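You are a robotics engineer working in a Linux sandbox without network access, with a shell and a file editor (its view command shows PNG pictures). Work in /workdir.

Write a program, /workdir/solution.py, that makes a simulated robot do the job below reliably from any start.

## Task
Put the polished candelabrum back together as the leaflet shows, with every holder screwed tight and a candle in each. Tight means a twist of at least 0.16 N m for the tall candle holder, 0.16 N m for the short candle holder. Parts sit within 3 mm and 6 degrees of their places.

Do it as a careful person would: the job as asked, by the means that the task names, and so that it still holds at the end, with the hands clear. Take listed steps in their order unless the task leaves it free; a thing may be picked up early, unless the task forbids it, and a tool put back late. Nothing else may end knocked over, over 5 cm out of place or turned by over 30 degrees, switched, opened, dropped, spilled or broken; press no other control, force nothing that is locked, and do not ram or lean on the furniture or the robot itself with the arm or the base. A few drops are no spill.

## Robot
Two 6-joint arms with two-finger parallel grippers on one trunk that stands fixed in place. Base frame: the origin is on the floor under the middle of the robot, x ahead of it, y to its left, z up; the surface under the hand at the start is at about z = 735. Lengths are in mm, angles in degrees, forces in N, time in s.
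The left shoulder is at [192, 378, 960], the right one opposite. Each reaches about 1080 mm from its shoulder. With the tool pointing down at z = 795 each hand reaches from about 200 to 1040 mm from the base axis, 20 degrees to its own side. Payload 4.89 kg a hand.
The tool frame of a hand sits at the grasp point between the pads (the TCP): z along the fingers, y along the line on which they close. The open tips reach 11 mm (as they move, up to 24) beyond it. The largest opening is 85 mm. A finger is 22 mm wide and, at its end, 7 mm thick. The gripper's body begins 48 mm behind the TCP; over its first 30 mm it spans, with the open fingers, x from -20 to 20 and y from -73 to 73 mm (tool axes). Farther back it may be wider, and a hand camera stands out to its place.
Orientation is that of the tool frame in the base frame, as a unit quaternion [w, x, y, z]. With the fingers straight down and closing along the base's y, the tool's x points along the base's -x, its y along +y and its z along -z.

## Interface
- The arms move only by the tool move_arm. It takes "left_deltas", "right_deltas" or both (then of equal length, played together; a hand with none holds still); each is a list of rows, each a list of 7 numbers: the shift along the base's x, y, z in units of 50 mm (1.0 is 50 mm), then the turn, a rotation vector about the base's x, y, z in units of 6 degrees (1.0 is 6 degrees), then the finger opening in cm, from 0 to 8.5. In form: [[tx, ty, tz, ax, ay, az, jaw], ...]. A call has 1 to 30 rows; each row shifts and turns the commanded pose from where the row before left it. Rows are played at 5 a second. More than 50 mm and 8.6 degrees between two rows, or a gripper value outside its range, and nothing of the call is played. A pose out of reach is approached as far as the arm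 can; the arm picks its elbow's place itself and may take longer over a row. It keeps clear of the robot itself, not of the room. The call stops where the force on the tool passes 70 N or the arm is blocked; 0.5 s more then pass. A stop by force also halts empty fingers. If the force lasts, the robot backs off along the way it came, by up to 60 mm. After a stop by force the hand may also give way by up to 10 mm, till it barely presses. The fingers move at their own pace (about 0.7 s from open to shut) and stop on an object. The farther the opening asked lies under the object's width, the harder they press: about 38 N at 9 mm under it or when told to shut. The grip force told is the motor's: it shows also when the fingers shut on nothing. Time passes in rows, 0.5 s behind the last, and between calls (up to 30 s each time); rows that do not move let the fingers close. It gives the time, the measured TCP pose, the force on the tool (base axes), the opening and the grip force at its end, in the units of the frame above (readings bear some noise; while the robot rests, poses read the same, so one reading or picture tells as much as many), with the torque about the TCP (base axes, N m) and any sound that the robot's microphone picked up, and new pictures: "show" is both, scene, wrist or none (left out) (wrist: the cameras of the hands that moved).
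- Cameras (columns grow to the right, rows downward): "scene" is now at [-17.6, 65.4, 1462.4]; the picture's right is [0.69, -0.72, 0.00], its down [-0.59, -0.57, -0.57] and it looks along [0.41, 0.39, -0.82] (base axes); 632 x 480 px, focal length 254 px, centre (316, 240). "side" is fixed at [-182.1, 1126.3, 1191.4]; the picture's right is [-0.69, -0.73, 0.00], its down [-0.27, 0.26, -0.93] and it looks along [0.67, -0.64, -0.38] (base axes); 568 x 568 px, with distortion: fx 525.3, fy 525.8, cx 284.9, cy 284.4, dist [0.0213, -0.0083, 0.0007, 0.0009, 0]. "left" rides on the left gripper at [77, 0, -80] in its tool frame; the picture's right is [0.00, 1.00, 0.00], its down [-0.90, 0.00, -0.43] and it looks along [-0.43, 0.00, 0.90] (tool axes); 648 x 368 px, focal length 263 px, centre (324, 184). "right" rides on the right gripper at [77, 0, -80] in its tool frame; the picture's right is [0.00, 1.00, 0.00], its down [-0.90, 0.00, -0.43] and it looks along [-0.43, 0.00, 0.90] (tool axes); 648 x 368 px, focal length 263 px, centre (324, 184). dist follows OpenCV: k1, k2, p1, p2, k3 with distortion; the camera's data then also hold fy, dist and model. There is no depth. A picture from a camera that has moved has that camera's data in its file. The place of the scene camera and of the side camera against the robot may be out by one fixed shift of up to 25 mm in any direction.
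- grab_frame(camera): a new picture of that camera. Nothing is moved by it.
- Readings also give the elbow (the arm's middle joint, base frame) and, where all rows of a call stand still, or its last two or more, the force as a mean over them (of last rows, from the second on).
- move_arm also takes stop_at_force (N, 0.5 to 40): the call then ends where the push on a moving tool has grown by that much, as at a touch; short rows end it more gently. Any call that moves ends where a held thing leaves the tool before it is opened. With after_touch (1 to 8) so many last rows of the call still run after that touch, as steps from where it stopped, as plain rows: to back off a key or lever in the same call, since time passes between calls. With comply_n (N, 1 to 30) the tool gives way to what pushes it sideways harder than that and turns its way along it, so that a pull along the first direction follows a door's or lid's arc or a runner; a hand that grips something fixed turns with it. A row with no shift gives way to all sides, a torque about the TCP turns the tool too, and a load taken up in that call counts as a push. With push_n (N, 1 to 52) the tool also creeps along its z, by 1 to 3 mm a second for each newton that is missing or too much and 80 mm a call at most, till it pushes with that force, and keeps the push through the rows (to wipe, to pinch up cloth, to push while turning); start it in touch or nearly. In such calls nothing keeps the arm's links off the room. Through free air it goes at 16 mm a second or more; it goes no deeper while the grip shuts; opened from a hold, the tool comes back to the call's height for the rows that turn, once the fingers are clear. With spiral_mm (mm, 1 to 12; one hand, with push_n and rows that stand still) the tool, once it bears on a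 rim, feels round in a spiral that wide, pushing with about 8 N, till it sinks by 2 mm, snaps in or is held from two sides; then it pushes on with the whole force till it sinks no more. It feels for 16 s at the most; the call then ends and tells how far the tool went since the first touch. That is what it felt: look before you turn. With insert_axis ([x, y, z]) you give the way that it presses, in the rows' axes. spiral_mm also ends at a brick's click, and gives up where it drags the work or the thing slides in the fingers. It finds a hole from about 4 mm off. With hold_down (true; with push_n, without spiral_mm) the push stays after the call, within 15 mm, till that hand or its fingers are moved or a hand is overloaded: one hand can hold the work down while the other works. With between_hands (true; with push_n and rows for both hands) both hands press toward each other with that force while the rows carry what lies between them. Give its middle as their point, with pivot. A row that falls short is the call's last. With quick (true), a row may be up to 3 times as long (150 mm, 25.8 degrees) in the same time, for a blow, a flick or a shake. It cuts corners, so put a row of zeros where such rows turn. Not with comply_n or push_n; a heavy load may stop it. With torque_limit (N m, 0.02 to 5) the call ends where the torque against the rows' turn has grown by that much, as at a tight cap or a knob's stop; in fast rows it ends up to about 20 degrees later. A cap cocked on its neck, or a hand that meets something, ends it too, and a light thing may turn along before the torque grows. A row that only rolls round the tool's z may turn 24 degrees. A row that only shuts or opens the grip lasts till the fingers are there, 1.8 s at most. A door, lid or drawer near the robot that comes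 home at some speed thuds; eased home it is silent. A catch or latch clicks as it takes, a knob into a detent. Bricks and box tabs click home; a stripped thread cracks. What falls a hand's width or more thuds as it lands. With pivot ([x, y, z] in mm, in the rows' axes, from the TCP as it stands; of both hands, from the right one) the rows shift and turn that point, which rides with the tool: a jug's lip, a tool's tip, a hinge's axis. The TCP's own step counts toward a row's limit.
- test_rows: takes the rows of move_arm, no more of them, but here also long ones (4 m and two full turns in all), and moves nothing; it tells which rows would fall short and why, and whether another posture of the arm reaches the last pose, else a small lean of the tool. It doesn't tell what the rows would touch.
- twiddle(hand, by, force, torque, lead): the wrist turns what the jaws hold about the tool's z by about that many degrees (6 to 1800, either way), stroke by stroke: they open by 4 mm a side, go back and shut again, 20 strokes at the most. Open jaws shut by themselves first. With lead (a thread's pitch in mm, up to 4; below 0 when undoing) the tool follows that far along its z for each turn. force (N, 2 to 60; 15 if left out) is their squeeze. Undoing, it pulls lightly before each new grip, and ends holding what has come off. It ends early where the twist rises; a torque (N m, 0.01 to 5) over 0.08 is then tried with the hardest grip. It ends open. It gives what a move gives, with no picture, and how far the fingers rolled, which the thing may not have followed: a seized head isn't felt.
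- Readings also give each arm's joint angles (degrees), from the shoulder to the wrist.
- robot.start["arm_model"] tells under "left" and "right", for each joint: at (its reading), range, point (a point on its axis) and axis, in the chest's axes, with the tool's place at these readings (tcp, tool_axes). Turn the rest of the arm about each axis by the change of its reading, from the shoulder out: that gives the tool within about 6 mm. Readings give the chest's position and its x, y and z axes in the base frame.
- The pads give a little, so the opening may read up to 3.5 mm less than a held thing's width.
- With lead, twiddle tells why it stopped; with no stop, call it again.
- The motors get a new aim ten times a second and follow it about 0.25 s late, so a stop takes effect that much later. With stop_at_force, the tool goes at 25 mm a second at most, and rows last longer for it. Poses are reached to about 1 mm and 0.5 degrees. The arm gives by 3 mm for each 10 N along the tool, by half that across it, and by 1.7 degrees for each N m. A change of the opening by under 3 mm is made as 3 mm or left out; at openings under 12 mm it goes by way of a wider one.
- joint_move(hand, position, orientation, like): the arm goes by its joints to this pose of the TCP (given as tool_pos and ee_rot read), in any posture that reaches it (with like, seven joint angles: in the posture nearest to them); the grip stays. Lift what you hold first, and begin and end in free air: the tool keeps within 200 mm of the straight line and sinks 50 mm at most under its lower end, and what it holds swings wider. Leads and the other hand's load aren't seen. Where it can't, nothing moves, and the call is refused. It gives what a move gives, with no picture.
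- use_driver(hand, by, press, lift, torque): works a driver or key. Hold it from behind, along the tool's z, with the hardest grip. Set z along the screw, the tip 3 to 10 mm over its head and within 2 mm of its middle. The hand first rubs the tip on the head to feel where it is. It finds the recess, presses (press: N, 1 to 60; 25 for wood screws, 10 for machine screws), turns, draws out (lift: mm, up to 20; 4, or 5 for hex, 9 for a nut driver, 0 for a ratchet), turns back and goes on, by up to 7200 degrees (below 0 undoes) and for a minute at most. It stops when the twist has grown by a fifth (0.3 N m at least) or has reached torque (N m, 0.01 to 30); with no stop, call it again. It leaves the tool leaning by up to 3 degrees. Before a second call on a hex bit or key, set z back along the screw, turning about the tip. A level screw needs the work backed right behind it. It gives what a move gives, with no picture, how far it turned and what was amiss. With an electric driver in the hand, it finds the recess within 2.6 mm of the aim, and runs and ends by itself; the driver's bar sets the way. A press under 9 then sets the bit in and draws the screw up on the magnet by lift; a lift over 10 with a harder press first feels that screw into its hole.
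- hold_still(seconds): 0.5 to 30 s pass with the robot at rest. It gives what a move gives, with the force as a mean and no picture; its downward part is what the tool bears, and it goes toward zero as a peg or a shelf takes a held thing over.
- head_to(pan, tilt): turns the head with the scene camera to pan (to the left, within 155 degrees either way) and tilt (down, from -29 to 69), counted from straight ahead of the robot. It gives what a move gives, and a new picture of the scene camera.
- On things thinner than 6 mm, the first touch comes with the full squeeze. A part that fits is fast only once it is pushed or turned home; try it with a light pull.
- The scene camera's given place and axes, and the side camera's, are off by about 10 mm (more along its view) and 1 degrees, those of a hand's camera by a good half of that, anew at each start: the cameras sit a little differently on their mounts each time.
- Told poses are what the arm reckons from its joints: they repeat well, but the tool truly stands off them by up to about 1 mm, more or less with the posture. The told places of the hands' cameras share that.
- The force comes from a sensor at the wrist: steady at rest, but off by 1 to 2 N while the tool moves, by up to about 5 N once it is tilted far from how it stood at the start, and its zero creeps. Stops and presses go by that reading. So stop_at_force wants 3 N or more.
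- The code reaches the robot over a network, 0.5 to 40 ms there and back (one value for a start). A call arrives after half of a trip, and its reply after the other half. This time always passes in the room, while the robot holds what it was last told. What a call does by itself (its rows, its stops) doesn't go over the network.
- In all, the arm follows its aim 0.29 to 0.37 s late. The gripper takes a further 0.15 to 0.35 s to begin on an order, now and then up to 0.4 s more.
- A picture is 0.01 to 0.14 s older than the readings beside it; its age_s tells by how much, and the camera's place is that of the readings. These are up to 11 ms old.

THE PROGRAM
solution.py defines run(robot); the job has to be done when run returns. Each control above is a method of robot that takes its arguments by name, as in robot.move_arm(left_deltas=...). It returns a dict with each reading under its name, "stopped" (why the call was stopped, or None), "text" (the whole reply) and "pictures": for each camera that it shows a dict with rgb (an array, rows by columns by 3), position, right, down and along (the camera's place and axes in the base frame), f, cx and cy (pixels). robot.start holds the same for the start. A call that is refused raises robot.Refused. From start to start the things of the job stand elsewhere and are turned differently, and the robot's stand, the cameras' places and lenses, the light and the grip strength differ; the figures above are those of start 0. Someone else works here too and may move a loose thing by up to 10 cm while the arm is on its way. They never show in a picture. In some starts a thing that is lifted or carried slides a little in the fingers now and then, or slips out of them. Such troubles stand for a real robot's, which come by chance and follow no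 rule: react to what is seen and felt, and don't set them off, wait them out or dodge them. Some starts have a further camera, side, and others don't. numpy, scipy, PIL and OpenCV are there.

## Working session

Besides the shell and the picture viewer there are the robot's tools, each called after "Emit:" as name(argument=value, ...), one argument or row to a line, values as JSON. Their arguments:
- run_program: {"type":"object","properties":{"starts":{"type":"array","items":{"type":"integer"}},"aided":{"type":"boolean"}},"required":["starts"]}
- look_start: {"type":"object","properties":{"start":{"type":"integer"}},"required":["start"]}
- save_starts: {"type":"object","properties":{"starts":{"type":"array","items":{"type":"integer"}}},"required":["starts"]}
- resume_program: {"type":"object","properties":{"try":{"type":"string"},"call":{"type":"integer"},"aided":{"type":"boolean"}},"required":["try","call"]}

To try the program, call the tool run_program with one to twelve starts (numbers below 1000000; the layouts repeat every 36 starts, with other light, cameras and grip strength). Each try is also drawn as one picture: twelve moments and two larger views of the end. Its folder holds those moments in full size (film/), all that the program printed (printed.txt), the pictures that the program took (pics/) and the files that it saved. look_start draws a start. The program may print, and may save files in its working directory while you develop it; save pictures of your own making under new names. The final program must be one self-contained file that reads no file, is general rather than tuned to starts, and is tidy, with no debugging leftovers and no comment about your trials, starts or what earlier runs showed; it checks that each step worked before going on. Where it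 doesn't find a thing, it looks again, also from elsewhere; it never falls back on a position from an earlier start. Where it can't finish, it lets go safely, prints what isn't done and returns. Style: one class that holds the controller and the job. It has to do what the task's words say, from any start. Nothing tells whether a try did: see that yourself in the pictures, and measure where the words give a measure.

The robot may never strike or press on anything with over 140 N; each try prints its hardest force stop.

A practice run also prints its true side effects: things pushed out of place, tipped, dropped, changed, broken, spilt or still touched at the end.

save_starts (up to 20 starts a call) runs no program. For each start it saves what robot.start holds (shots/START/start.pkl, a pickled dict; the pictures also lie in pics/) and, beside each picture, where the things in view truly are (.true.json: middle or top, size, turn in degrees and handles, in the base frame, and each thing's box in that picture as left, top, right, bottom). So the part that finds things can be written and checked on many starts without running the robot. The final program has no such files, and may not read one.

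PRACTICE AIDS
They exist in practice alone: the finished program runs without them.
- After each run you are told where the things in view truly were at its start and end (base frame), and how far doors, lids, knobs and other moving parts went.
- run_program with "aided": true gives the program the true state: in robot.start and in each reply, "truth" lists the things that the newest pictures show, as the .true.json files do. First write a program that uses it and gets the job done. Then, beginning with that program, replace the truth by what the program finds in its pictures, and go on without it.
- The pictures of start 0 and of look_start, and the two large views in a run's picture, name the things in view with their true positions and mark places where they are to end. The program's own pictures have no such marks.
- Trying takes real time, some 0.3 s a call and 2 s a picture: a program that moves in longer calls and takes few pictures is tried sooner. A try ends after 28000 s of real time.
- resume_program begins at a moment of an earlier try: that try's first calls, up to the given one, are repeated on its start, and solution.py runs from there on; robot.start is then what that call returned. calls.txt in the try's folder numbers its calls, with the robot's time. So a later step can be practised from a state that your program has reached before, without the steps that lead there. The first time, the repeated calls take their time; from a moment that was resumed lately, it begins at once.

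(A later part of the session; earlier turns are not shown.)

```bash
cd /workdir; sed -n 545,900p solution.py
```

```text
    # ------------------------------------------------------------------ pictures

    def picture(self, camera):
        """A new picture, with the camera's place as told and the hand's pose beside it."""
        data = self.robot.grab_frame(camera=camera)["pictures"][camera]
        left, _, right = np.linalg.svd(np.stack([data["right"], data["down"], data["along"]], 1))
        view = SimpleNamespace(camera=camera, rgb=np.asarray(data["rgb"]), focal=float(data["f"]),
                               middle=np.array([data["cx"], data["cy"]]) - 0.5,
                               told_at=np.array(data["position"], float), told_axes=left @ right, maps={})
        if camera in HANDS:
            view.opening = self.reading[f"{camera}_grip_width"]
            view.tcp, view.tool = self.pose(camera)[:3], self.measured_axes(camera)
        else:
            chains = [self.posture_at(hand, self.pose(hand)[None]).chain for hand in HANDS]
            view.links = np.vstack([self.link_balls(chain)[0] for chain in chains])
        return self.aim(view, self.mount.get(camera, np.zeros(6)))

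    @staticmethod
    def aim(view, mount):
        """Corrects the camera's told place and axes for the way it sits on its mount."""
        view.at = view.told_at + view.told_axes @ mount[:3]
        view.axes = view.told_axes @ Rotation.from_rotvec(mount[3:6], degrees=True).as_matrix()
        return view

    @staticmethod
    def project(view, points):
        local = (points - view.at) @ view.axes
        return view.middle + view.focal * local[..., :2] / np.maximum(local[..., 2:], 1.0)

    @staticmethod
    def rays(view, pixels):
        flat = (pixels - view.middle) / view.focal
        rays = np.concatenate([flat, np.ones(flat.shape[:-1] + (1,))], -1) @ view.axes.T
        return rays / np.linalg.norm(rays, axis=-1, keepdims=True)

    def unproject(self, view, pixels, z):
        rays = self.rays(view, pixels)
        return view.at + rays * (z - view.at[2]) / np.minimum(rays[..., 2:], -1e-3)

    def sample(self, view, image, points, kind=cv2.INTER_LINEAR):
        """The image's values where the points (rows by columns by 3) appear; zero outside it."""
        pixels = np.clip(self.project(view, points), -9.0, 9999.0).astype(np.float32)
        return cv2.remap(image, pixels[..., 0], pixels[..., 1], kind)

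    def grid(self, centre, yaw, half, pitch):
        """A level grid of points: rows run along the heading, columns to its left."""
        x, y = (np.arange(-h, h + pitch / 2, pitch) for h in half)
        return centre + x[:, None, None] * self.heading(yaw) + y[None, :, None] * self.heading(yaw + 90.0)

    def unhidden(self, view, margin=2):
        """1 where the picture shows something other than the robot: its arms, or its own hand's fingers."""
        mask = np.ones(view.rgb.shape[:2], np.uint8)
        if view.camera not in HANDS:
            for *centre, radius in view.links:
                depth = (centre - view.at) @ view.axes[:, 2]
                if depth > radius:
                    pixel = np.round(self.project(view, np.array(centre))).astype(int)
                    cv2.circle(mask, pixel.tolist(), int(1.2 * view.focal * radius / depth), 0, -1)
        else:
            tip, half = self.tip_reach(view.opening), view.opening / 2
            blocks = (((12, -1, 14, tip + 1), (12, -1, 14, tip - 38)),
                      ((15, -2, 22, tip - 35), (18, -2, 36, tip - 46)),
                      ((18, -2, 36, tip - 44), (21, -half, 75 - half, -50)),
                      ((21, -half, 75 - half, -47), (21, -half, 75 - half, -80)))
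            for side, block in itertools.product((-1, 1), blocks):
                corners = np.array([(x, side * (half + y), z) for wide, inner, outer, z in block
                                    for x in (-wide, wide) for y in (inner, outer)])
                pixels = self.project(view, view.tcp + corners @ view.tool.T)
                cv2.fillConvexPoly(mask, cv2.convexHull(np.round(pixels).astype(np.int32)), 0)
        return cv2.erode(mask, np.ones((2 * margin + 1,) * 2, np.uint8), borderValue=0)

    def colours(self, view, blur):
        """The picture's red and blue against its green (as logarithms), and the green itself.

        The camera's cast is taken out. A channel that is blown out counts as bright as the brightest.
        """
        red, blue = self.cast[view.camera]
        rgb = view.rgb / np.exp([red, 0.0, blue], dtype=np.float32) + 6.0
        brightest = functools.reduce(np.maximum, cv2.split(rgb))[..., None]
        red, green, blue = cv2.split(cv2.GaussianBlur(np.where(view.rgb > BLOWN, brightest, rgb), (0, 0), blur))
        return np.log(red / green), np.log(blue / green), green

    def balance(self, views):
        """Learns a camera's colour cast from the bright and nearly colourless things that it sees.

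        A hand's camera goes by the silver on the mat, after a first guess from the felt.
        """
        camera, samples = views[0].camera, []
        self.cast[camera] = (0.0, 0.0)
        for view in views:
            unblown = cv2.erode((view.rgb <= BLOWN).all(2).astype(np.uint8), np.ones((5, 5), np.uint8))
            colours = np.dstack(self.colours(view, 1.0)) * (self.unhidden(view) * unblown)[..., None]
            if camera in HANDS:
                colours = self.sample(view, colours, self.grid(self.on_mat(0.0, 0.0), self.mat.yaw, MAT_HALF - 40.0, 2.0),
                                      cv2.INTER_NEAREST)
            samples.append(colours[colours[..., 2] > 0])
        tints, green = np.hsplit(np.vstack(samples), [2])
        guess, within = (np.median(tints, 0) - FELT_TINT, (0.12, 0.04)) if camera in HANDS else ((0.0, 0.0), 0.16)
        red, blue = tints[(green[:, 0] > 100) & (np.abs(tints - guess) < within).all(1)].T
        self.cast[camera] = (np.percentile(red, 60), np.median(blue)) if len(red) > 200 else tuple(guess)

    def feltness(self, view, blur):
        """Above about 0.25 on the wine-red felt, near zero or below on wood, metal and paper."""
        red, blue, _ = self.colours(view, blur)
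        return np.minimum(red + blue, 0.3 + 5.0 * blue) * self.unhidden(view)

    # ------------------------------------------------------------------ the table

    def mosaic(self, scenes, points):
        """The mean of the views' maps at the points, nearer views counting more, and their weight."""
        total, weight = 0.0, 0.02
        for view, image in scenes:
            values = self.sample(view, image, points)
            trust = (300.0 / np.linalg.norm(points - view.at, axis=-1)) ** 2 * (values != 0)
            total, weight = total + trust * values, weight + trust
        return (total / weight).astype(np.float32), weight

    def find_mat(self, views, middle, half, pitch, yaws):
        """The felt rectangle's middle and heading, searched for around a place."""
        scenes = [(view, np.clip((self.feltness(view, 1.2) - 0.17) / 0.1, -1.0, 1.0) * self.unhidden(view))
                  for view in views]
        middle = middle * [1, 1, 0] + MAT_Z * UP
        felt = self.mosaic(scenes, self.grid(middle, 0.0, (half, half), pitch))[0]
        if views[0].camera not in HANDS:
            felt = np.maximum(felt, -0.3)
        centre, size = (len(felt) - 1) / 2, tuple(2 * (MAT_HALF[::-1] / pitch).astype(int) + 1)
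        fits = []
        for yaw in yaws:
            turned = cv2.warpAffine(felt, cv2.getRotationMatrix2D((centre, centre), -yaw, 1.0), felt.shape)
            _, score, _, (column, row) = cv2.minMaxLoc(cv2.boxFilter(turned, -1, size))
            place = middle * [1, 1, 0] + self.spin(yaw) @ [pitch * (row - centre), pitch * (column - centre), 0.0]
            fits.append(SimpleNamespace(centre=place, score=score,
                                        yaw=yaw if place @ self.heading(yaw) > 0 else self.wrap(yaw + 180.0)))
        return max(fits, key=lambda fit: fit.score)

    def find_leaflet(self, views):
        """The leaning leaflet as a box, from the plane on which two pictures of its print agree."""
        def plane(x, turn, pitch):
            axes = self.part_axes(self.mat.yaw + turn, LEAFLET_LEAN)
            return (self.on_mat(x, 0.0, TABLE_Z) + np.arange(20.0, 290.0, pitch)[:, None, None] * axes[:, 2]
                    + np.arange(-450.0, 450.0, pitch)[None, :, None] * axes[:, 1])

        def agreement(x, turn):
            a, b = (self.sample(view, print_, plane(x, turn, 5.0)).ravel() for view, print_ in prints)
            a, b = a * (b != 0), b * (a != 0)
            return a @ b / np.sqrt((a @ a + 0.5) * (b @ b + 0.5)), x, turn

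        prints, papers = [], []
        for view in views:
            red, blue, green = self.colours(view, 6.0)
            prints.append((view, np.log(self.colours(view, 2.0)[2] / green) * self.unhidden(view, 8) * (red < 0.12)))
            papers.append((view, np.where((red < 0.1) & (blue < -0.03), 1.0, -1.0) * self.unhidden(view)))
        _, x, turn = max(agreement(x, turn) for x in np.arange(170.0, 400.0, 6.0) for turn in np.arange(-36, 37, 3.0))
        score, x, turn = max(agreement(x + dx, turn + more)
                             for dx in np.arange(-6.0, 7.0) for more in np.arange(-3, 3.1, 0.5))
        if score < 0.3:
            return None
        points = plane(x, turn, 5.0)
        paper = self.mosaic(papers, points)[0].mean(0)
        foot = points[0, np.convolve(paper, np.ones(int((LEAFLET_HALF[1] - 15.0) * 2 / 5.0)), "same").argmax()]
        axes = self.part_axes(self.mat.yaw + turn, LEAFLET_LEAN)
        return self.box(foot + axes @ (LEAFLET_HALF * [1, 0, 1] - [0.0, 0.0, 16.0]), self.mat.yaw + turn,
                        LEAFLET_HALF, LEAFLET_LEAN)

    def felt_matches(self, views, search):
        """Pairs of pixels that show the same bit of the felt's grain in two pictures."""
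        points = self.grid(self.on_mat(0.0, 0.0), self.mat.yaw, MAT_HALF + 60.0, 1.0)
        grains, usable = [], []
        for view in views:
            grey = self.sample(view, view.rgb.astype(np.float32).mean(2), points, cv2.INTER_CUBIC)
            grains.append(cv2.GaussianBlur(grey, (0, 0), 0.7) - cv2.GaussianBlur(grey, (0, 0), 3.0))
            felt = (self.sample(view, self.feltness(view, 2.0), points) > 0.2) & (
                np.linalg.norm(points - view.at, axis=-1) < 420.0)
            usable.append(cv2.erode(felt.astype(np.uint8), np.ones((31, 31), np.uint8), borderValue=0))
        matches, wide = [], 14 + search
        for a, b in itertools.combinations(range(len(views)), 2):
            found = []
            shared = np.argwhere((usable[a] & usable[b])[wide:-wide:14, wide:-wide:14]) * 14 + wide
            for row, column in shared[::1 + len(shared) // 60]:
                fit = cv2.matchTemplate(grains[b][row - wide:row + wide + 1, column - wide:column + wide + 1],
                                        grains[a][row - 14:row + 15, column - 14:column + 15], cv2.TM_CCOEFF_NORMED)
                _, peak, _, (u, v) = cv2.minMaxLoc(fit)
                if peak > 0.45 and 0 < min(u, v) and max(u, v) < 2 * search:
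                    shift = [v + self.peak_offset(*fit[v - 1:v + 2, u]) - search,
                             u + self.peak_offset(*fit[v, u - 1:u + 2]) - search, 0.0]
                    found.append([points[row, column], points[row, column] + self.spin(self.mat.yaw) @ shift])
            if len(found) >= 6:
                found = np.array(found)
                shifts = found[:, 1] - found[:, 0]
                agreed = np.linalg.norm(shifts - np.median(shifts, 0), axis=1) < 1.5 + search / 5
                if agreed.sum() >= max(6, len(found) / 2):
                    matches.append((views[a], self.project(views[a], found[agreed, 0]),
                                    views[b], self.project(views[b], found[agreed, 1])))
        return matches

    @staticmethod
    def peak_offset(before, peak, after):
        return 0.5 * (before - after) / np.minimum(before + after - 2 * peak, -1e-9)

    def fit_mount(self, views):
        """How the camera sits on its hand, such that its pictures agree on the felt; None if unsure."""
        def misfit(mount):
            for view in views:
                self.aim(view, mount)
            apart = [(self.project(b, self.unproject(a, in_a, MAT_Z)) - in_b).ravel() for a, in_a, b, in_b in matches]
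            return np.concatenate(apart + [mount / [20, 20, 20, 1.5, 1.5, 1.5]])

        mount = self.mount[views[0].camera]
        for search in (24, 4):
            matches = self.felt_matches([self.aim(view, mount) for view in views], search)
            if len(matches) < 6:
                return None
            fit = least_squares(misfit, mount, loss="soft_l1", f_scale=0.3)
            mount = fit.x
        misfit(mount)
        return mount if np.median(np.abs(fit.fun)) < 0.6 else None

    def view_poses(self, target, distance, yaws, pitches):
        """Hand poses from which the camera looks at the target, by heading and pitch."""
        poses = np.array([[0.0, 0.0, 0.0, yaw, CAMERA_PITCH - pitch] for yaw in yaws for pitch in pitches])
        poses[:, :3] = target - self.tool_axes(poses) @ (CAMERA_AT + distance * CAMERA_AXES[:, 2])
        return poses

    def look_from(self, hand, poses, costs):
        """Takes a picture from the cheapest of the poses that the hand can get to; None if there is none."""
        self.rest(self.other(hand))
        gaps = self.clearance(hand, poses, self.reading[f"{hand}_grip_width"], self.solids(hand), slack=15.0)
        roomy = [index for index in np.argsort(costs + 2.0 * np.maximum(30.0 - gaps, 0.0)) if gaps[index] > 15.0]
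        return self.picture(hand) if any(self.travel(hand, poses[index]) for index in roomy[:4]) else None

    def hands_for(self, place):
        """The hands with a calibrated camera, the one that reaches the place most easily first."""
        return sorted(self.calibrated, key=lambda hand: abs(np.linalg.norm((place - self.arms[hand].root)[:2]) - 520.0))

    def obstruction(self, poses, target):
        """For each pose, by how many mm known things reach into the camera's line to the target."""
        eyes = poses[:, None, :3] + (self.tool_axes(poses) @ CAMERA_AT)[:, None]
        line = target + np.linspace(0.2, 1.0, 14)[:, None] * (eyes - target)
        balls = np.concatenate([line, np.full(line.shape[:2] + (1,), 15.0)], 2)
        around = [solid for part in self.parts for solid in self.part_solids(part)
                  if np.linalg.norm((solid.centre - target)[:2]) > 20.0 or solid.centre[2] > target[2] + 80.0]
        return np.maximum(-self.distance(around, balls).min(1), 0.0)

    def look(self, hands, target, distance, yaw, pitch):
        """A picture of the target by the first hand that can take one, about as asked; else None."""
        for hand in hands:
            farther = (0.0, 35.0, 80.0, 140.0)
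            poses = [self.view_poses(target, distance + more, yaw + np.arange(-180, 180, 15),
                                     np.clip(pitch + np.arange(-27, 19, 9), 20, 90)) for more in farther]
            costs = [np.hypot(some[:, 3] - yaw, 3 * (CAMERA_PITCH - some[:, 4] - pitch)) + more
                     for some, more in zip(poses, farther)]
            poses, costs = np.vstack(poses), np.concatenate(costs)
            view = self.look_from(hand, poses, costs + 10.0 * self.obstruction(poses, target))
            if view:
                return view
        return None

    def calibrate(self, hand):
        """Looks at the felt from several sides to learn how this hand's camera sits."""
        root = self.arms[hand].root
        spots = [self.on_mat(x, y) for x in (-70.0, 0.0) for y in (-300.0, -200.0, 180.0, 260.0)]
        spots.sort(key=lambda spot: abs(np.linalg.norm((spot - root)[:2]) - 560.0))
        views = []
        for spot in spots[:3]:
            ahead = self.bearing(spot - root)
            for x, y, distance, turn, pitch in ((0, 60, 300, -80, 64), (50, -50, 290, -20, 55), (-20, 0, 230, 0, 72),
                                                (30, 50, 290, 25, 86), (0, -60, 270, 80, 64)):
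                target = spot + self.spin(self.mat.yaw) @ [x, y, 0.0]
                views += filter(None, [self.look([hand], target, distance, ahead + turn, pitch)])
            if views:
                self.balance(views)
                mount = self.fit_mount(views)
                if mount is not None:
                    self.mount[hand] = mount
                    self.calibrated.append(hand)
                    return views
        return []

    def find_table(self):
        """The mat as the head's camera sees it, with the head turned if need be."""
        for pan in (None, 0.0, 45.0, -45.0):
            if pan is not None:
                self.command("head_to", pan=pan, tilt=50.0)
            view = self.picture("scene")
            self.balance([view])
            mat = self.find_mat([view], np.array([500.0, 0.0, 0.0]), 1100.0, 6.0, np.arange(-90.0, 90.0, 1.5))
            if mat.score > 0.08:
                return mat
        raise RuntimeError("the mat is not in sight")

    def overview(self, turn):
        """Pictures that cover the table from above."""
        views = []
        for x, y, pitch in ((-90, -240, 72), (170, -230, 81), (190, -60, 72), (190, 60, 90), (-90, 20, 72),
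                            (-90, 290, 72), (110, 290, 72)):
            target = self.on_mat(x, y)
            views.append(self.look(self.hands_for(target), target, 310.0, self.mat.yaw + turn, pitch))
        return list(filter(None, views))

    def survey(self):
        """Finds the mat, calibrates the hands' cameras on it, then finds the leaflet and the parts."""
        self.mat = self.find_table()
        for hand in HANDS:
            self.rest(hand)
        self.mat = self.find_table()
        views = [view for hand in HANDS for view in self.calibrate(hand)]
        if not views:
            raise RuntimeError("neither camera could be calibrated on the felt")
        views += self.overview(0.0)
        for hand in self.calibrated:
            own = [view for view in views if view.camera == hand]
            self.balance(own)
            mount = self.fit_mount(own)
            self.mount[hand] = self.mount[hand] if mount is None else mount
            for view in own:
                self.aim(view, self.mount[hand])
        self.mat = self.find_mat(views, self.mat.centre, 520.0, 1.0, self.mat.yaw + np.arange(-4.0, 4.1, 0.25))
        for turn in (25.0, 10.0):
            sides = [self.look(self.hands_for(self.on_mat(0, 220 * side)), self.on_mat(260, 130 * side, 790),
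                               400.0, self.mat.yaw - turn * side, 35.0) for side in (1, -1)]
            self.leaflet = all(sides) and self.find_leaflet(sides) or None
            if self.leaflet:
                break
        return views

    # ------------------------------------------------------------------ the parts' shapes

    @staticmethod
    def lathe(outline):
        """Points about 1 mm apart on a turned surface, each with its outward normal."""
        rings = []
        for (r0, z0), (r1, z1) in zip(outline, outline[1:]):
            length = np.hypot(r1 - r0, z1 - z0)
            for share in (np.arange(np.ceil(length)) + 0.5) / np.ceil(length):
                r, z = r0 + share * (r1 - r0), z0 + share * (z1 - z0)
                angles = np.linspace(0, 2 * np.pi, int(2 * np.pi * r) + 3, endpoint=False)
                c, s, out, up = np.cos(angles), np.sin(angles), (z1 - z0) / length, (r0 - r1) / length
                rings.append(np.stack([r * c, r * s, z + 0 * c, out * c, out * s, up + 0 * c], 1))
        return np.vstack(rings)

    def shape(self, kind):
        """The surface of a kind of part, with the origin under its middle."""
        pieces = [self.lathe(KINDS[kind].outline)]
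        if kind == "base":
            plate = self.grid(6.0 * UP, 0.0, (BASE_HALF - 0.5,) * 2, 1.0).reshape(-1, 3)
            plate = plate[np.hypot(plate[:, 0], plate[:, 1]) > 53.0]
            pieces.append(np.hstack([plate, np.tile(UP, (len(plate), 1))]))
        if kind == "branch":
            arm = [self.lathe(ARM_END) + [ARM_REACH, 0, 0, 0, 0, 0]]
            curve = np.array([(r, 0.0, z) for r, z in ARM_CURVE])
            for start, end in zip(curve, curve[1:]):
                length = np.linalg.norm(end - start)
                tube = self.lathe([(4.5, 0), (4.5, length)]).reshape(-1, 2, 3) @ self.axes_along((end - start) / length).T
                arm.append((tube + [start, 0 * start]).reshape(-1, 6))
            arm = np.vstack(arm).reshape(-1, 2, 3)
            pieces += [(arm @ self.spin(yaw).T).reshape(-1, 6) for yaw in (0, 90, 180, 270)]
```

```bash
cd /workdir; sed -n 900,1270p solution.py
```

```text
            pieces += [(arm @ self.spin(yaw).T).reshape(-1, 6) for yaw in (0, 90, 180, 270)]
        points, normals = np.hsplit(np.vstack(pieces).astype(np.float32), 2)
        hollow = "holder" in kind and ((points * normals)[:, :2].sum(1) < -1.0) | (
            (np.hypot(points[:, 0], points[:, 1]) < 11.5) & (points[:, 2] > points[:, 2].max() - 19))
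        height = points[:, 2].max()
        outer = points[np.argsort(-np.linalg.norm(points - height / 2 * UP, axis=1))]
        hull = outer[np.unique(np.floor(outer / 12.0), axis=0, return_index=True)[1]]
        return SimpleNamespace(points=points, normals=normals, plain=hollow | np.full(len(points), kind == "candle"),
                               hull=hull, solids=self.enclosure(kind), height=height,
                               radius=np.hypot(points[:, 0], points[:, 1]).max())

    def part_axes(self, yaw, tilt):
        """The axes of a part whose top leans by tilt toward the heading yaw."""
        return self.spin(yaw) @ Rotation.from_euler("y", tilt, degrees=True).as_matrix()

    def ground(self, points):
        return np.where((np.abs(self.in_mat_axes(points)[..., :2]) < MAT_HALF).all(-1), MAT_Z, TABLE_Z)

    def put(self, kind, middle, yaw=0.0, tilt=0.0, z=None):
        """A part with its middle over the given place: resting on the table, or with its foot at z."""
        shape, axes = self.shapes[kind], self.part_axes(yaw, tilt)
        foot = np.array([middle[0], middle[1], 0.0]) - axes[:, 2] * shape.height / 2 * [1, 1, 0]
        if z is None:
            points = foot + shape.points[::3] @ axes.T
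            foot[2] = MAT_Z if kind in ("base", "branch") else (self.ground(points) - points[:, 2]).max()
        else:
            foot[2] = z
        return SimpleNamespace(kind=kind, foot=foot, middle=foot + axes[:, 2] * shape.height / 2, axes=axes,
                               yaw=yaw, tilt=tilt, z=z, gain=0.0, match=0.0, merit=0.0, sure=False, place=None)

    # ------------------------------------------------------------------ finding parts

    def evidence(self, view, kind):
        """Per pixel, from -1 to 1: how much it looks like that kind of part; 0 where it is hidden."""
        key = "ivory" if kind == "candle" else "silver"
        if key not in view.maps:
            red, blue, green = self.colours(view, 0.7)
            if key == "silver":
                warmth = (np.exp(red) - np.minimum(1.0, np.exp(blue))) * green / (green + 54.0)
                likeness = np.clip((0.05 - warmth) / 0.03, -1.0, np.clip(green / 70.0, 0.5, 1.0))
                mirrored = self.shows(view, self.mat_solid(-4.0)) & (red + 3.0 * blue < 0.05) & (blue < -0.03)
                likeness[mirrored] = np.maximum(likeness, np.clip((0.13 - warmth) / 0.03, -0.05, 0.7))[mirrored]
            else:
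                bounds = [(-0.118 - blue) / 0.015, (blue + 0.23) / 0.04, (0.13 - red) / 0.03]
                likeness = np.clip(np.min(bounds, 0), -1.0, 1.0)
                likeness[view.rgb[..., 1] > BLOWN] = 0.0
            for screen in self.grey_things() if key == "silver" else ():
                likeness[self.shows(view, screen)] = 0.0
            view.maps[key] = (likeness * self.unhidden(view)).astype(np.float32)
        return view.maps[key]

    def grey_things(self):
        """Boxes around what is as colourless as silver: the robot's stand, the leaflet and the prop behind it."""
        if not self.leaflet:
            return self.own_body()[:1]
        yaw = self.bearing(self.leaflet.axes[:, 1]) - 90.0
        behind = self.leaflet.centre + 70.0 * self.heading(yaw)
        return [self.own_body()[0], self.leaflet, self.box((*behind[:2], TABLE_Z), yaw, PROP_HALF)]

    @staticmethod
    def meets(box, origin, rays):
        """For each ray from the origin, whether it meets the box."""
        origin, rays = (origin - box.centre) @ box.axes, rays @ box.axes
        first, second = ((side * box.half - origin) / (rays + 1e-9) for side in (-1, 1))
        return np.maximum(np.minimum(first, second).max(-1), 0.0) < np.maximum(first, second).min(-1)

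    def shows(self, view, box):
        """True on the pixels whose rays meet the box."""
        rows, columns = view.rgb.shape[:2]
        pixels = np.dstack(np.meshgrid(np.arange(0.5, columns, 2), np.arange(0.5, rows, 2)))
        met = self.meets(box, view.at, self.rays(view, pixels))
        return cv2.resize(met.astype(np.uint8), (columns, rows), interpolation=cv2.INTER_NEAREST) > 0

    def by_leaflet(self, part):
        """Whether the part is at or past the mat's far edge, where the paper that it mirrors looks like the table."""
        return bool(self.leaflet) and self.in_mat_axes(part.middle)[0] > MAT_HALF[0] - 15.0

    def sprite(self, part, view, cell=1.5):
        """Evenly spread points of the part that the camera sees, and how silvery each should look.

        Polished metal looks silvery only where it mirrors the room; elsewhere it mirrors the table or the leaflet.
        """
        shape = self.shapes[part.kind]
        eye = ((view.at - part.foot) @ part.axes).astype(np.float32)
        toward = eye - shape.points
        facing = (toward * shape.normals).sum(1)
        front = np.flatnonzero(facing > 0)
        across = self.axes_along(eye / np.linalg.norm(eye)).astype(np.float32)
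        local = toward[front] @ across
        scale = np.linalg.norm(eye) / cell / np.maximum(local[:, 2:], 1.0)
        cells = np.round(local[:, :2] * scale)
        order = np.argsort(local[:, 2])
        nearest = order[np.unique((cells[:, 0] * 4096 + cells[:, 1])[order], return_index=True)[1]]
        seen = front[nearest]
        points = eye - np.column_stack([cells[nearest] / scale[nearest], local[nearest, 2]]) @ across.T
        mirrored = (2 * facing[seen, None] * shape.normals[seen] - toward[seen]) @ part.axes.T
        silvery = np.clip(0.6 + 2.5 * mirrored[:, 2] / np.linalg.norm(toward[seen], axis=1), 0.0, 1.0)
        if self.by_leaflet(part):
            silvery[self.meets(self.leaflet, part.middle, mirrored)] *= 0.15
        area = (cell * (view.at[2] - MAT_Z) / max(view.at[2] - part.foot[2], 50.0)) ** 2
        return points, np.where(shape.plain[seen], 1.0 if part.kind == "candle" else 0.7, silvery) * area

    def cover(self, part, view, grow=0):
        """1 on the pixels that the part covers."""
        mask = np.zeros(view.rgb.shape[:2], np.uint8)
        points = part.foot + self.shapes[part.kind].points @ part.axes.T
        pixels = np.round(self.project(view, points[(points - view.at) @ view.axes[:, 2] > 30.0])).astype(int)
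        pixels = pixels[(pixels >= 0).all(1) & (pixels < mask.shape[::-1]).all(1)]
        mask[pixels[:, 1], pixels[:, 0]] = 1
        mask = cv2.morphologyEx(mask, cv2.MORPH_CLOSE, np.ones((5, 5), np.uint8))
        return cv2.dilate(mask, np.ones((2 * grow + 1,) * 2, np.uint8))

    def scenes(self, views, kind, others):
        """The views, each with its evidence for a kind of part, less what other parts account for."""
        scenes = []
        for view in views:
            evidence = self.evidence(view, kind).copy()
            if self.rack:
                evidence[self.shows(view, self.rack) & (evidence < -0.1)] = -0.1
            for other in others:
                self.account_for(other, view, evidence)
            scenes.append((view, evidence))
        return scenes

    def account_for(self, part, view, evidence):
        evidence[self.cover(part, view, 1) > 0] = -0.15

    def nearest_scenes(self, scenes, place, count):
        """The few scenes that show the surroundings of a place best."""
        around = self.grid(place, 0.0, (20.0, 20.0), 10.0)
        worth = [(self.sample(view, evidence, around) != 0).mean() ** 2 * (view.at - place)[2]
                 / np.linalg.norm(view.at - place) ** 2 for view, evidence in scenes]
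        return [scenes[index] for index in np.argsort(worth)[::-1][:count] if worth[index] > 0.3 * max(worth)]

    def try_moves(self, part, scenes, sprites, shifts, turns=(0.0,)):
        """The silver that the part explains (mm² a view) when shifted and turned in each given way."""
        gains = np.zeros((len(turns), len(shifts)))
        for (view, evidence), (points, weights) in zip(scenes, sprites):
            lit = weights > 0
            offsets = part.foot - part.middle + points[lit] @ part.axes.T
            for row, turn in enumerate(turns):
                places = part.middle + offsets @ self.spin(turn).T + shifts[:, None]
                gains[row] += self.sample(view, evidence, places) @ weights[lit]
        return gains / max(len(scenes), 1)

    def best_move(self, part, scenes, reach, count, turn=0.0, cell=1.5):
        """The part at the best of a grid of nearby places and headings."""
        sprites = [self.sprite(part, view, cell) for view, _ in scenes]
        shifts = self.grid(np.zeros(3), 0.0, (reach, reach), 2 * reach / (count - 1)).reshape(-1, 3)
        turns = np.linspace(-turn, turn, 5) if turn else (0.0,)
        gains = self.try_moves(part, scenes, sprites, shifts, turns)
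        row, column = np.unravel_index(gains.argmax(), gains.shape)
        moved = self.put(part.kind, part.middle + shifts[column], part.yaw + turns[row], part.tilt, part.z)
        moved.gain = gains[row, column]
        shown = [(self.sample(view, evidence, (moved.foot + points @ moved.axes.T)[None]) != 0) @ weights
                 for (view, evidence), (points, weights) in zip(scenes, sprites)]
        moved.match = moved.gain / max(np.mean(shown) if shown else 0.0, 100.0)
        return moved

    def edges(self, view):
        """Per pixel, the strength and doubled direction of any edge, as a vector no longer than 1."""
        if "edges" not in view.maps:
            rgb = cv2.GaussianBlur(view.rgb.astype(np.float32), (0, 0), 0.8)
            du, dv = (cv2.Sobel(rgb, -1, *order, scale=1 / 8) for order in ((1, 0), (0, 1)))
            size = np.sqrt((du * du + dv * dv).sum(2))
            scale = self.unhidden(view, 0) / ((size + 0.1) * (size + 14.0))
            view.maps["edges"] = np.dstack([(du * du - dv * dv).sum(2) * scale, 2 * (du * dv).sum(2) * scale])
        return view.maps["edges"]

    @staticmethod
    def ring(centre, radius, axes=np.eye(3)):
        """Points along a circle, each with the circle's direction there."""
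        angles = np.linspace(0, 2 * np.pi, int(3 * radius) + 16, endpoint=False)
        out = np.outer(np.cos(angles), axes[:, 0]) + np.outer(np.sin(angles), axes[:, 1])
        return np.stack([centre + radius * out, np.cross(axes[:, 2], out)], 1)

    def edge_support(self, views, lines, shifts):
        """For each shift of the lines, how well edges in the pictures run along them, up to about 0.7."""
        support = np.zeros(len(shifts))
        for view in views:
            run = self.project(view, lines.sum(1)) - self.project(view, lines[:, 0])
            angles = 2 * np.arctan2(run[:, 1], run[:, 0])
            seen = self.sample(view, self.edges(view), lines[:, 0] + shifts[:, None], cv2.INTER_CUBIC)
            support -= (seen[..., 0] @ np.cos(angles) + seen[..., 1] @ np.sin(angles)) / len(lines)
        return support / len(views)

    def snap(self, views, lines, reach, axes=np.eye(3)):
        """The shift, along the first two axes, that lays the lines on edges, and their support there."""
        shift = np.zeros(3)
        for span, pitch in ((reach, 0.5), (0.5, 0.1)):
            shifts = shift + self.grid(np.zeros(3), 0.0, (span, span), pitch).reshape(-1, 3) @ axes.T
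            support = self.edge_support(views, lines, shifts)
            shift = shifts[support.argmax()]
        return shift, support.max()

    def on_edge(self, part, margin=0.0):
        """Whether the part lies across the mat's edge, where it may lean any way."""
        points = part.foot + self.shapes[part.kind].points[::9] @ part.axes.T
        inside = (MAT_HALF - np.abs(self.in_mat_axes(points)[:, :2])).min(1)
        return part.z is None and part.kind not in ("base", "branch") and inside.min() < margin and inside.max() > -margin

    def refine(self, part, scenes, reach=6.0):
        big = self.shapes[part.kind].radius > 40.0
        while reach > 0.4:
            turn = reach * (0.8 if big else 3.0) if big or part.tilt % 180 else 0.0
            part = self.best_move(part, scenes, reach, 5, turn, 2.5 if big else 1.5)
            if self.on_edge(part) and part.tilt % 180:
                part = max((self.best_move(self.put(part.kind, part.middle, part.yaw, part.tilt + lean * reach),
                                           scenes, reach / 2, 3) for lean in (0.0, -2.0, 2.0)),
                           key=lambda fit: fit.gain - SETTLING * fit.middle[2])
            reach *= 0.55
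        if 0.0 < abs(part.tilt) < 10.0:
            return self.best_move(self.put(part.kind, part.middle), scenes, 1.0, 5)
        return part

    def guesses(self, kind, place):
        """The ways in which a part of this kind may rest at a place."""
        if kind in ("base", "branch"):
            return [self.put(kind, place, yaw) for yaw in np.arange(0.0, 90.0, 7.5)]
        guesses = [self.put(kind, place, yaw, tilt) for tilt in KINDS[kind].tilts
                   for yaw in (np.arange(0.0, 360.0, 22.5) if tilt % 180 else (0.0,))]
        if kind == "pan":
            guesses.append(self.put(kind, place, z=MAT_Z + PEG_HEIGHT))
        if kind not in ("pan", "candle") and self.on_edge(guesses[0], 15.0):
            local = self.in_mat_axes(place)[:2]
            across = np.argmax(np.abs(local) - MAT_HALF)
            local[across] = np.sign(local[across]) * MAT_HALF[across]
            guesses += [self.put(kind, self.on_mat(*local), self.mat.yaw + yaw, 25.0 if kind == "collar" else 50.0)
                        for yaw in range(0, 360, 45)]
        return guesses

    def rims(self, part):
        """The part's sharp edges, as points with their directions."""
        lines = [self.ring(z * UP, radius) for radius, z in KINDS[part.kind].rims]
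        for out in map(self.heading, (0, 90, 180, 270)):
            along = np.cross(UP, out)
            if part.kind == "branch":
                lines.append(self.ring(ARM_REACH * out + DISC[1] * UP, DISC[0]))
            if part.kind == "base":
                lines.append([(BASE_HALF * out + step * along + 6.0 * UP, along) for step in np.arange(-55.0, 56.0, 2.0)])
        return np.vstack(lines) @ part.axes.T + [part.foot, np.zeros(3)]

    def align(self, part, views, reach=3.0):
        """The standing part laid on its edges in the pictures, and how well they support it."""
        fits = []
        for span, count in ((3.0, 7), (0.5, 5)) if part.kind in ("base", "branch") else ((0.0, 1),):
            for turn in np.linspace(-span, span, count):
                turned = self.put(part.kind, part.middle, part.yaw + turn, part.tilt, part.z)
                shift, support = self.snap(views, self.rims(turned), reach)
                fits.append((self.put(part.kind, part.middle + shift, turned.yaw, part.tilt, part.z), support))
            part, reach = max(fits, key=lambda fit: fit[1])[0], 1.0
        return max(fits, key=lambda fit: fit[1])

    def judge(self, part, scenes):
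        """Gives a fit its merit: usual poses count more, and so do clear rims; a patch of something larger counts less."""
        part.merit = part.gain * (0.7 if part.tilt == 180 or (part.kind == "collar" and part.tilt > 60) else 1.0)
        if part.kind == "candle" and part.tilt:
            hull = part.foot + self.shapes["candle"].hull @ part.axes.T
            in_rack = self.rack and self.distance([self.rack], np.column_stack([hull, np.zeros(len(hull))])).min() < -6.0
            part.merit *= 0.0 if in_rack else 0.5
        if part.tilt % 180:
            settled = min(self.put(part.kind, part.middle, part.yaw, tilt).middle[2]
                          for tilt in part.tilt + np.arange(-24.0, 25.0, 4.0))
            part.merit -= SETTLING * (part.middle[2] - settled)
            if np.abs(np.subtract(KINDS[part.kind].tilts, part.tilt)).min() > 8.0 and not self.on_edge(part):
                part.merit *= 0.5
        if self.ground(part.middle) == TABLE_Z:
            around = self.ring(part.middle, self.shapes[part.kind].radius + 25.0)[None, :, 0]
            part.merit *= np.mean([self.sample(view, evidence, around) < 0.4 for view, evidence in scenes]) ** 2
        if KINDS[part.kind].rims and part.tilt < 60 and part.kind != "branch":
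            support = self.snap([view for view, _ in scenes], self.rims(part), 3.0)[1]
            part.merit += 700.0 * max(support - 0.3, 0.0)
        return part

    def rough_fit(self, guess, scenes):
        """The best place near a guess; looked for once more if the ground there is at another height."""
        cell = 4.0 if self.shapes[guess.kind].radius > 40.0 else 2.5
        fit = self.best_move(guess, scenes, 16.0, 9, cell=cell)
        return self.best_move(fit, scenes, 8.0, 5, cell=cell) if abs(fit.middle[2] - guess.middle[2]) > 2.0 else fit

    def identify(self, kinds, place, scenes):
        """The best fit of a part of one of these kinds near a place."""
        fits = []
        for kind in kinds:
            rough = [self.rough_fit(guess, scenes[:3]) for guess in self.guesses(kind, place)]
            rough.sort(key=lambda fit: -fit.gain)
            best_of_pose = {(fit.tilt, fit.z): fit for fit in rough[::-1]}.values()
            fits += [self.judge(self.refine(fit, scenes), scenes) for rank, fit in enumerate(rough)
                     if (rank < 2 or any(fit is best for best in best_of_pose))
                     and fit.gain > max((0.5 if fit.tilt else 0.2) * rough[0].gain, 0.0)]
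        return max(fits, key=lambda fit: fit.merit, default=None)

    def plausible(self, fit):
        if fit is None or self.in_mat_axes(fit.middle)[0] < TABLE_FRONT:
            return False
        least = min(5.0 * self.shapes[fit.kind].radius ** 1.3, 800.0) * (0.65 if self.by_leaflet(fit) else 1.0)
        return fit.match > 0.15 and fit.merit > least

    def ruled_out(self, fit):
        """Whether a close look or the fingers have lately found no part in this place."""
        return any(np.linalg.norm(fit.middle - middle) < radius for middle, radius in self.barren[-3:])

    def spots(self, scenes, size, heights):
        """Places on the table where the views agree on a patch of about this size, the plainest first."""
        agreed = []
        for z in heights:
            points = self.grid(self.on_mat(60.0, 0.0, z), self.mat.yaw, (264.0, 480.0), 3.0)
            mean, weight = self.mosaic(scenes, points)
            agreed.append(cv2.GaussianBlur(mean, (0, 0), size / 12.0))
        agreed = np.max(agreed, 0)
        points[..., 2] = MAT_Z + 12.0
        agreed[(self.in_mat_axes(points)[..., 0] < TABLE_FRONT) | (weight < 0.3) | self.behind_leaflet(points)] = -1.0
        peaks = (agreed == cv2.dilate(agreed, np.ones((9, 9), np.uint8))) & (agreed > -0.08) & (agreed != 0.0)
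        return points[peaks][np.argsort(-agreed[peaks])]

    def behind_leaflet(self, points):
        if not self.leaflet:
            return False
        local = (points - self.leaflet.centre) @ self.leaflet.axes
        return (local[..., 0] > -self.leaflet.half[0] - 15.0) & (np.abs(local[..., 1]) < self.leaflet.half[1])

    def of_kind(self, kind):
        return [part for part in self.parts if part.kind == kind]

    def base(self):
        return self.of_kind("base")[0]

    def from_base(self, part):
        return np.linalg.norm((part.middle - self.base().foot)[:2])

    def missing(self, kinds=KINDS):
        return [kind for kind in kinds if len(self.of_kind(kind)) < KINDS[kind].count]

    def take_stock(self, views):
        """Searches the pictures for the parts whose places aren't known, the biggest kinds first."""
        for kinds, size, heights in ((["base"], 100, [752]), (["candle"], 18, [750, 790, 815]), (["pan"], 44, [748, 758]),
                                     (["branch"], 20, [784]), (SMALL_KINDS, 14, [750, 762, 774, 786, 798])):
            if not self.missing(kinds):
                continue
            scenes = self.scenes(views, kinds[0], self.parts)
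            places = self.spots(scenes, size, heights)[:3 if size > 50 else 16]
            fits = {}
            while self.missing(kinds):
                for index, place in enumerate(places):
                    if index not in fits:
                        fits[index] = self.identify(self.missing(kinds), place, self.nearest_scenes(scenes, place, 5))
                best = max((fit for fit in fits.values() if self.plausible(fit) and not self.ruled_out(fit)),
                           key=lambda fit: fit.merit, default=None)
                if best is None:
                    break
                self.parts.append(best)
                for view, evidence in scenes:
                    self.account_for(best, view, evidence)
                fits = {index: fit for index, fit in fits.items() if fit is None or (
                    fit.kind in self.missing(kinds) and np.linalg.norm(fit.middle - best.middle) > 70.0)}
            self.note_fixtures()

    def note_fixtures(self):
        """Learns from the candles and pans where their rack and their pegs stand."""
        standing = [self.in_mat_axes(part.foot) for part in self.of_kind("candle") if part.tilt == 0]
        if len(standing) > 2 and not self.rack:
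            low, high = np.min(standing, 0), np.max(standing, 0)
            half = (high - low) * [0.5, 0.5, 0] + RACK_MARGIN
            self.rack = self.box(self.on_mat(*(low + high)[:2] / 2), self.mat.yaw, half)
        if not self.pegs:
            self.pegs = [self.rod(part.foot - PEG_HEIGHT * UP, part.foot + 8.0 * UP, 11.0)
                         for part in self.of_kind("pan") if part.z == MAT_Z + PEG_HEIGHT]

    # ------------------------------------------------------------------ looking before handling

    def close_views(self, target, distance, hands=None):
```

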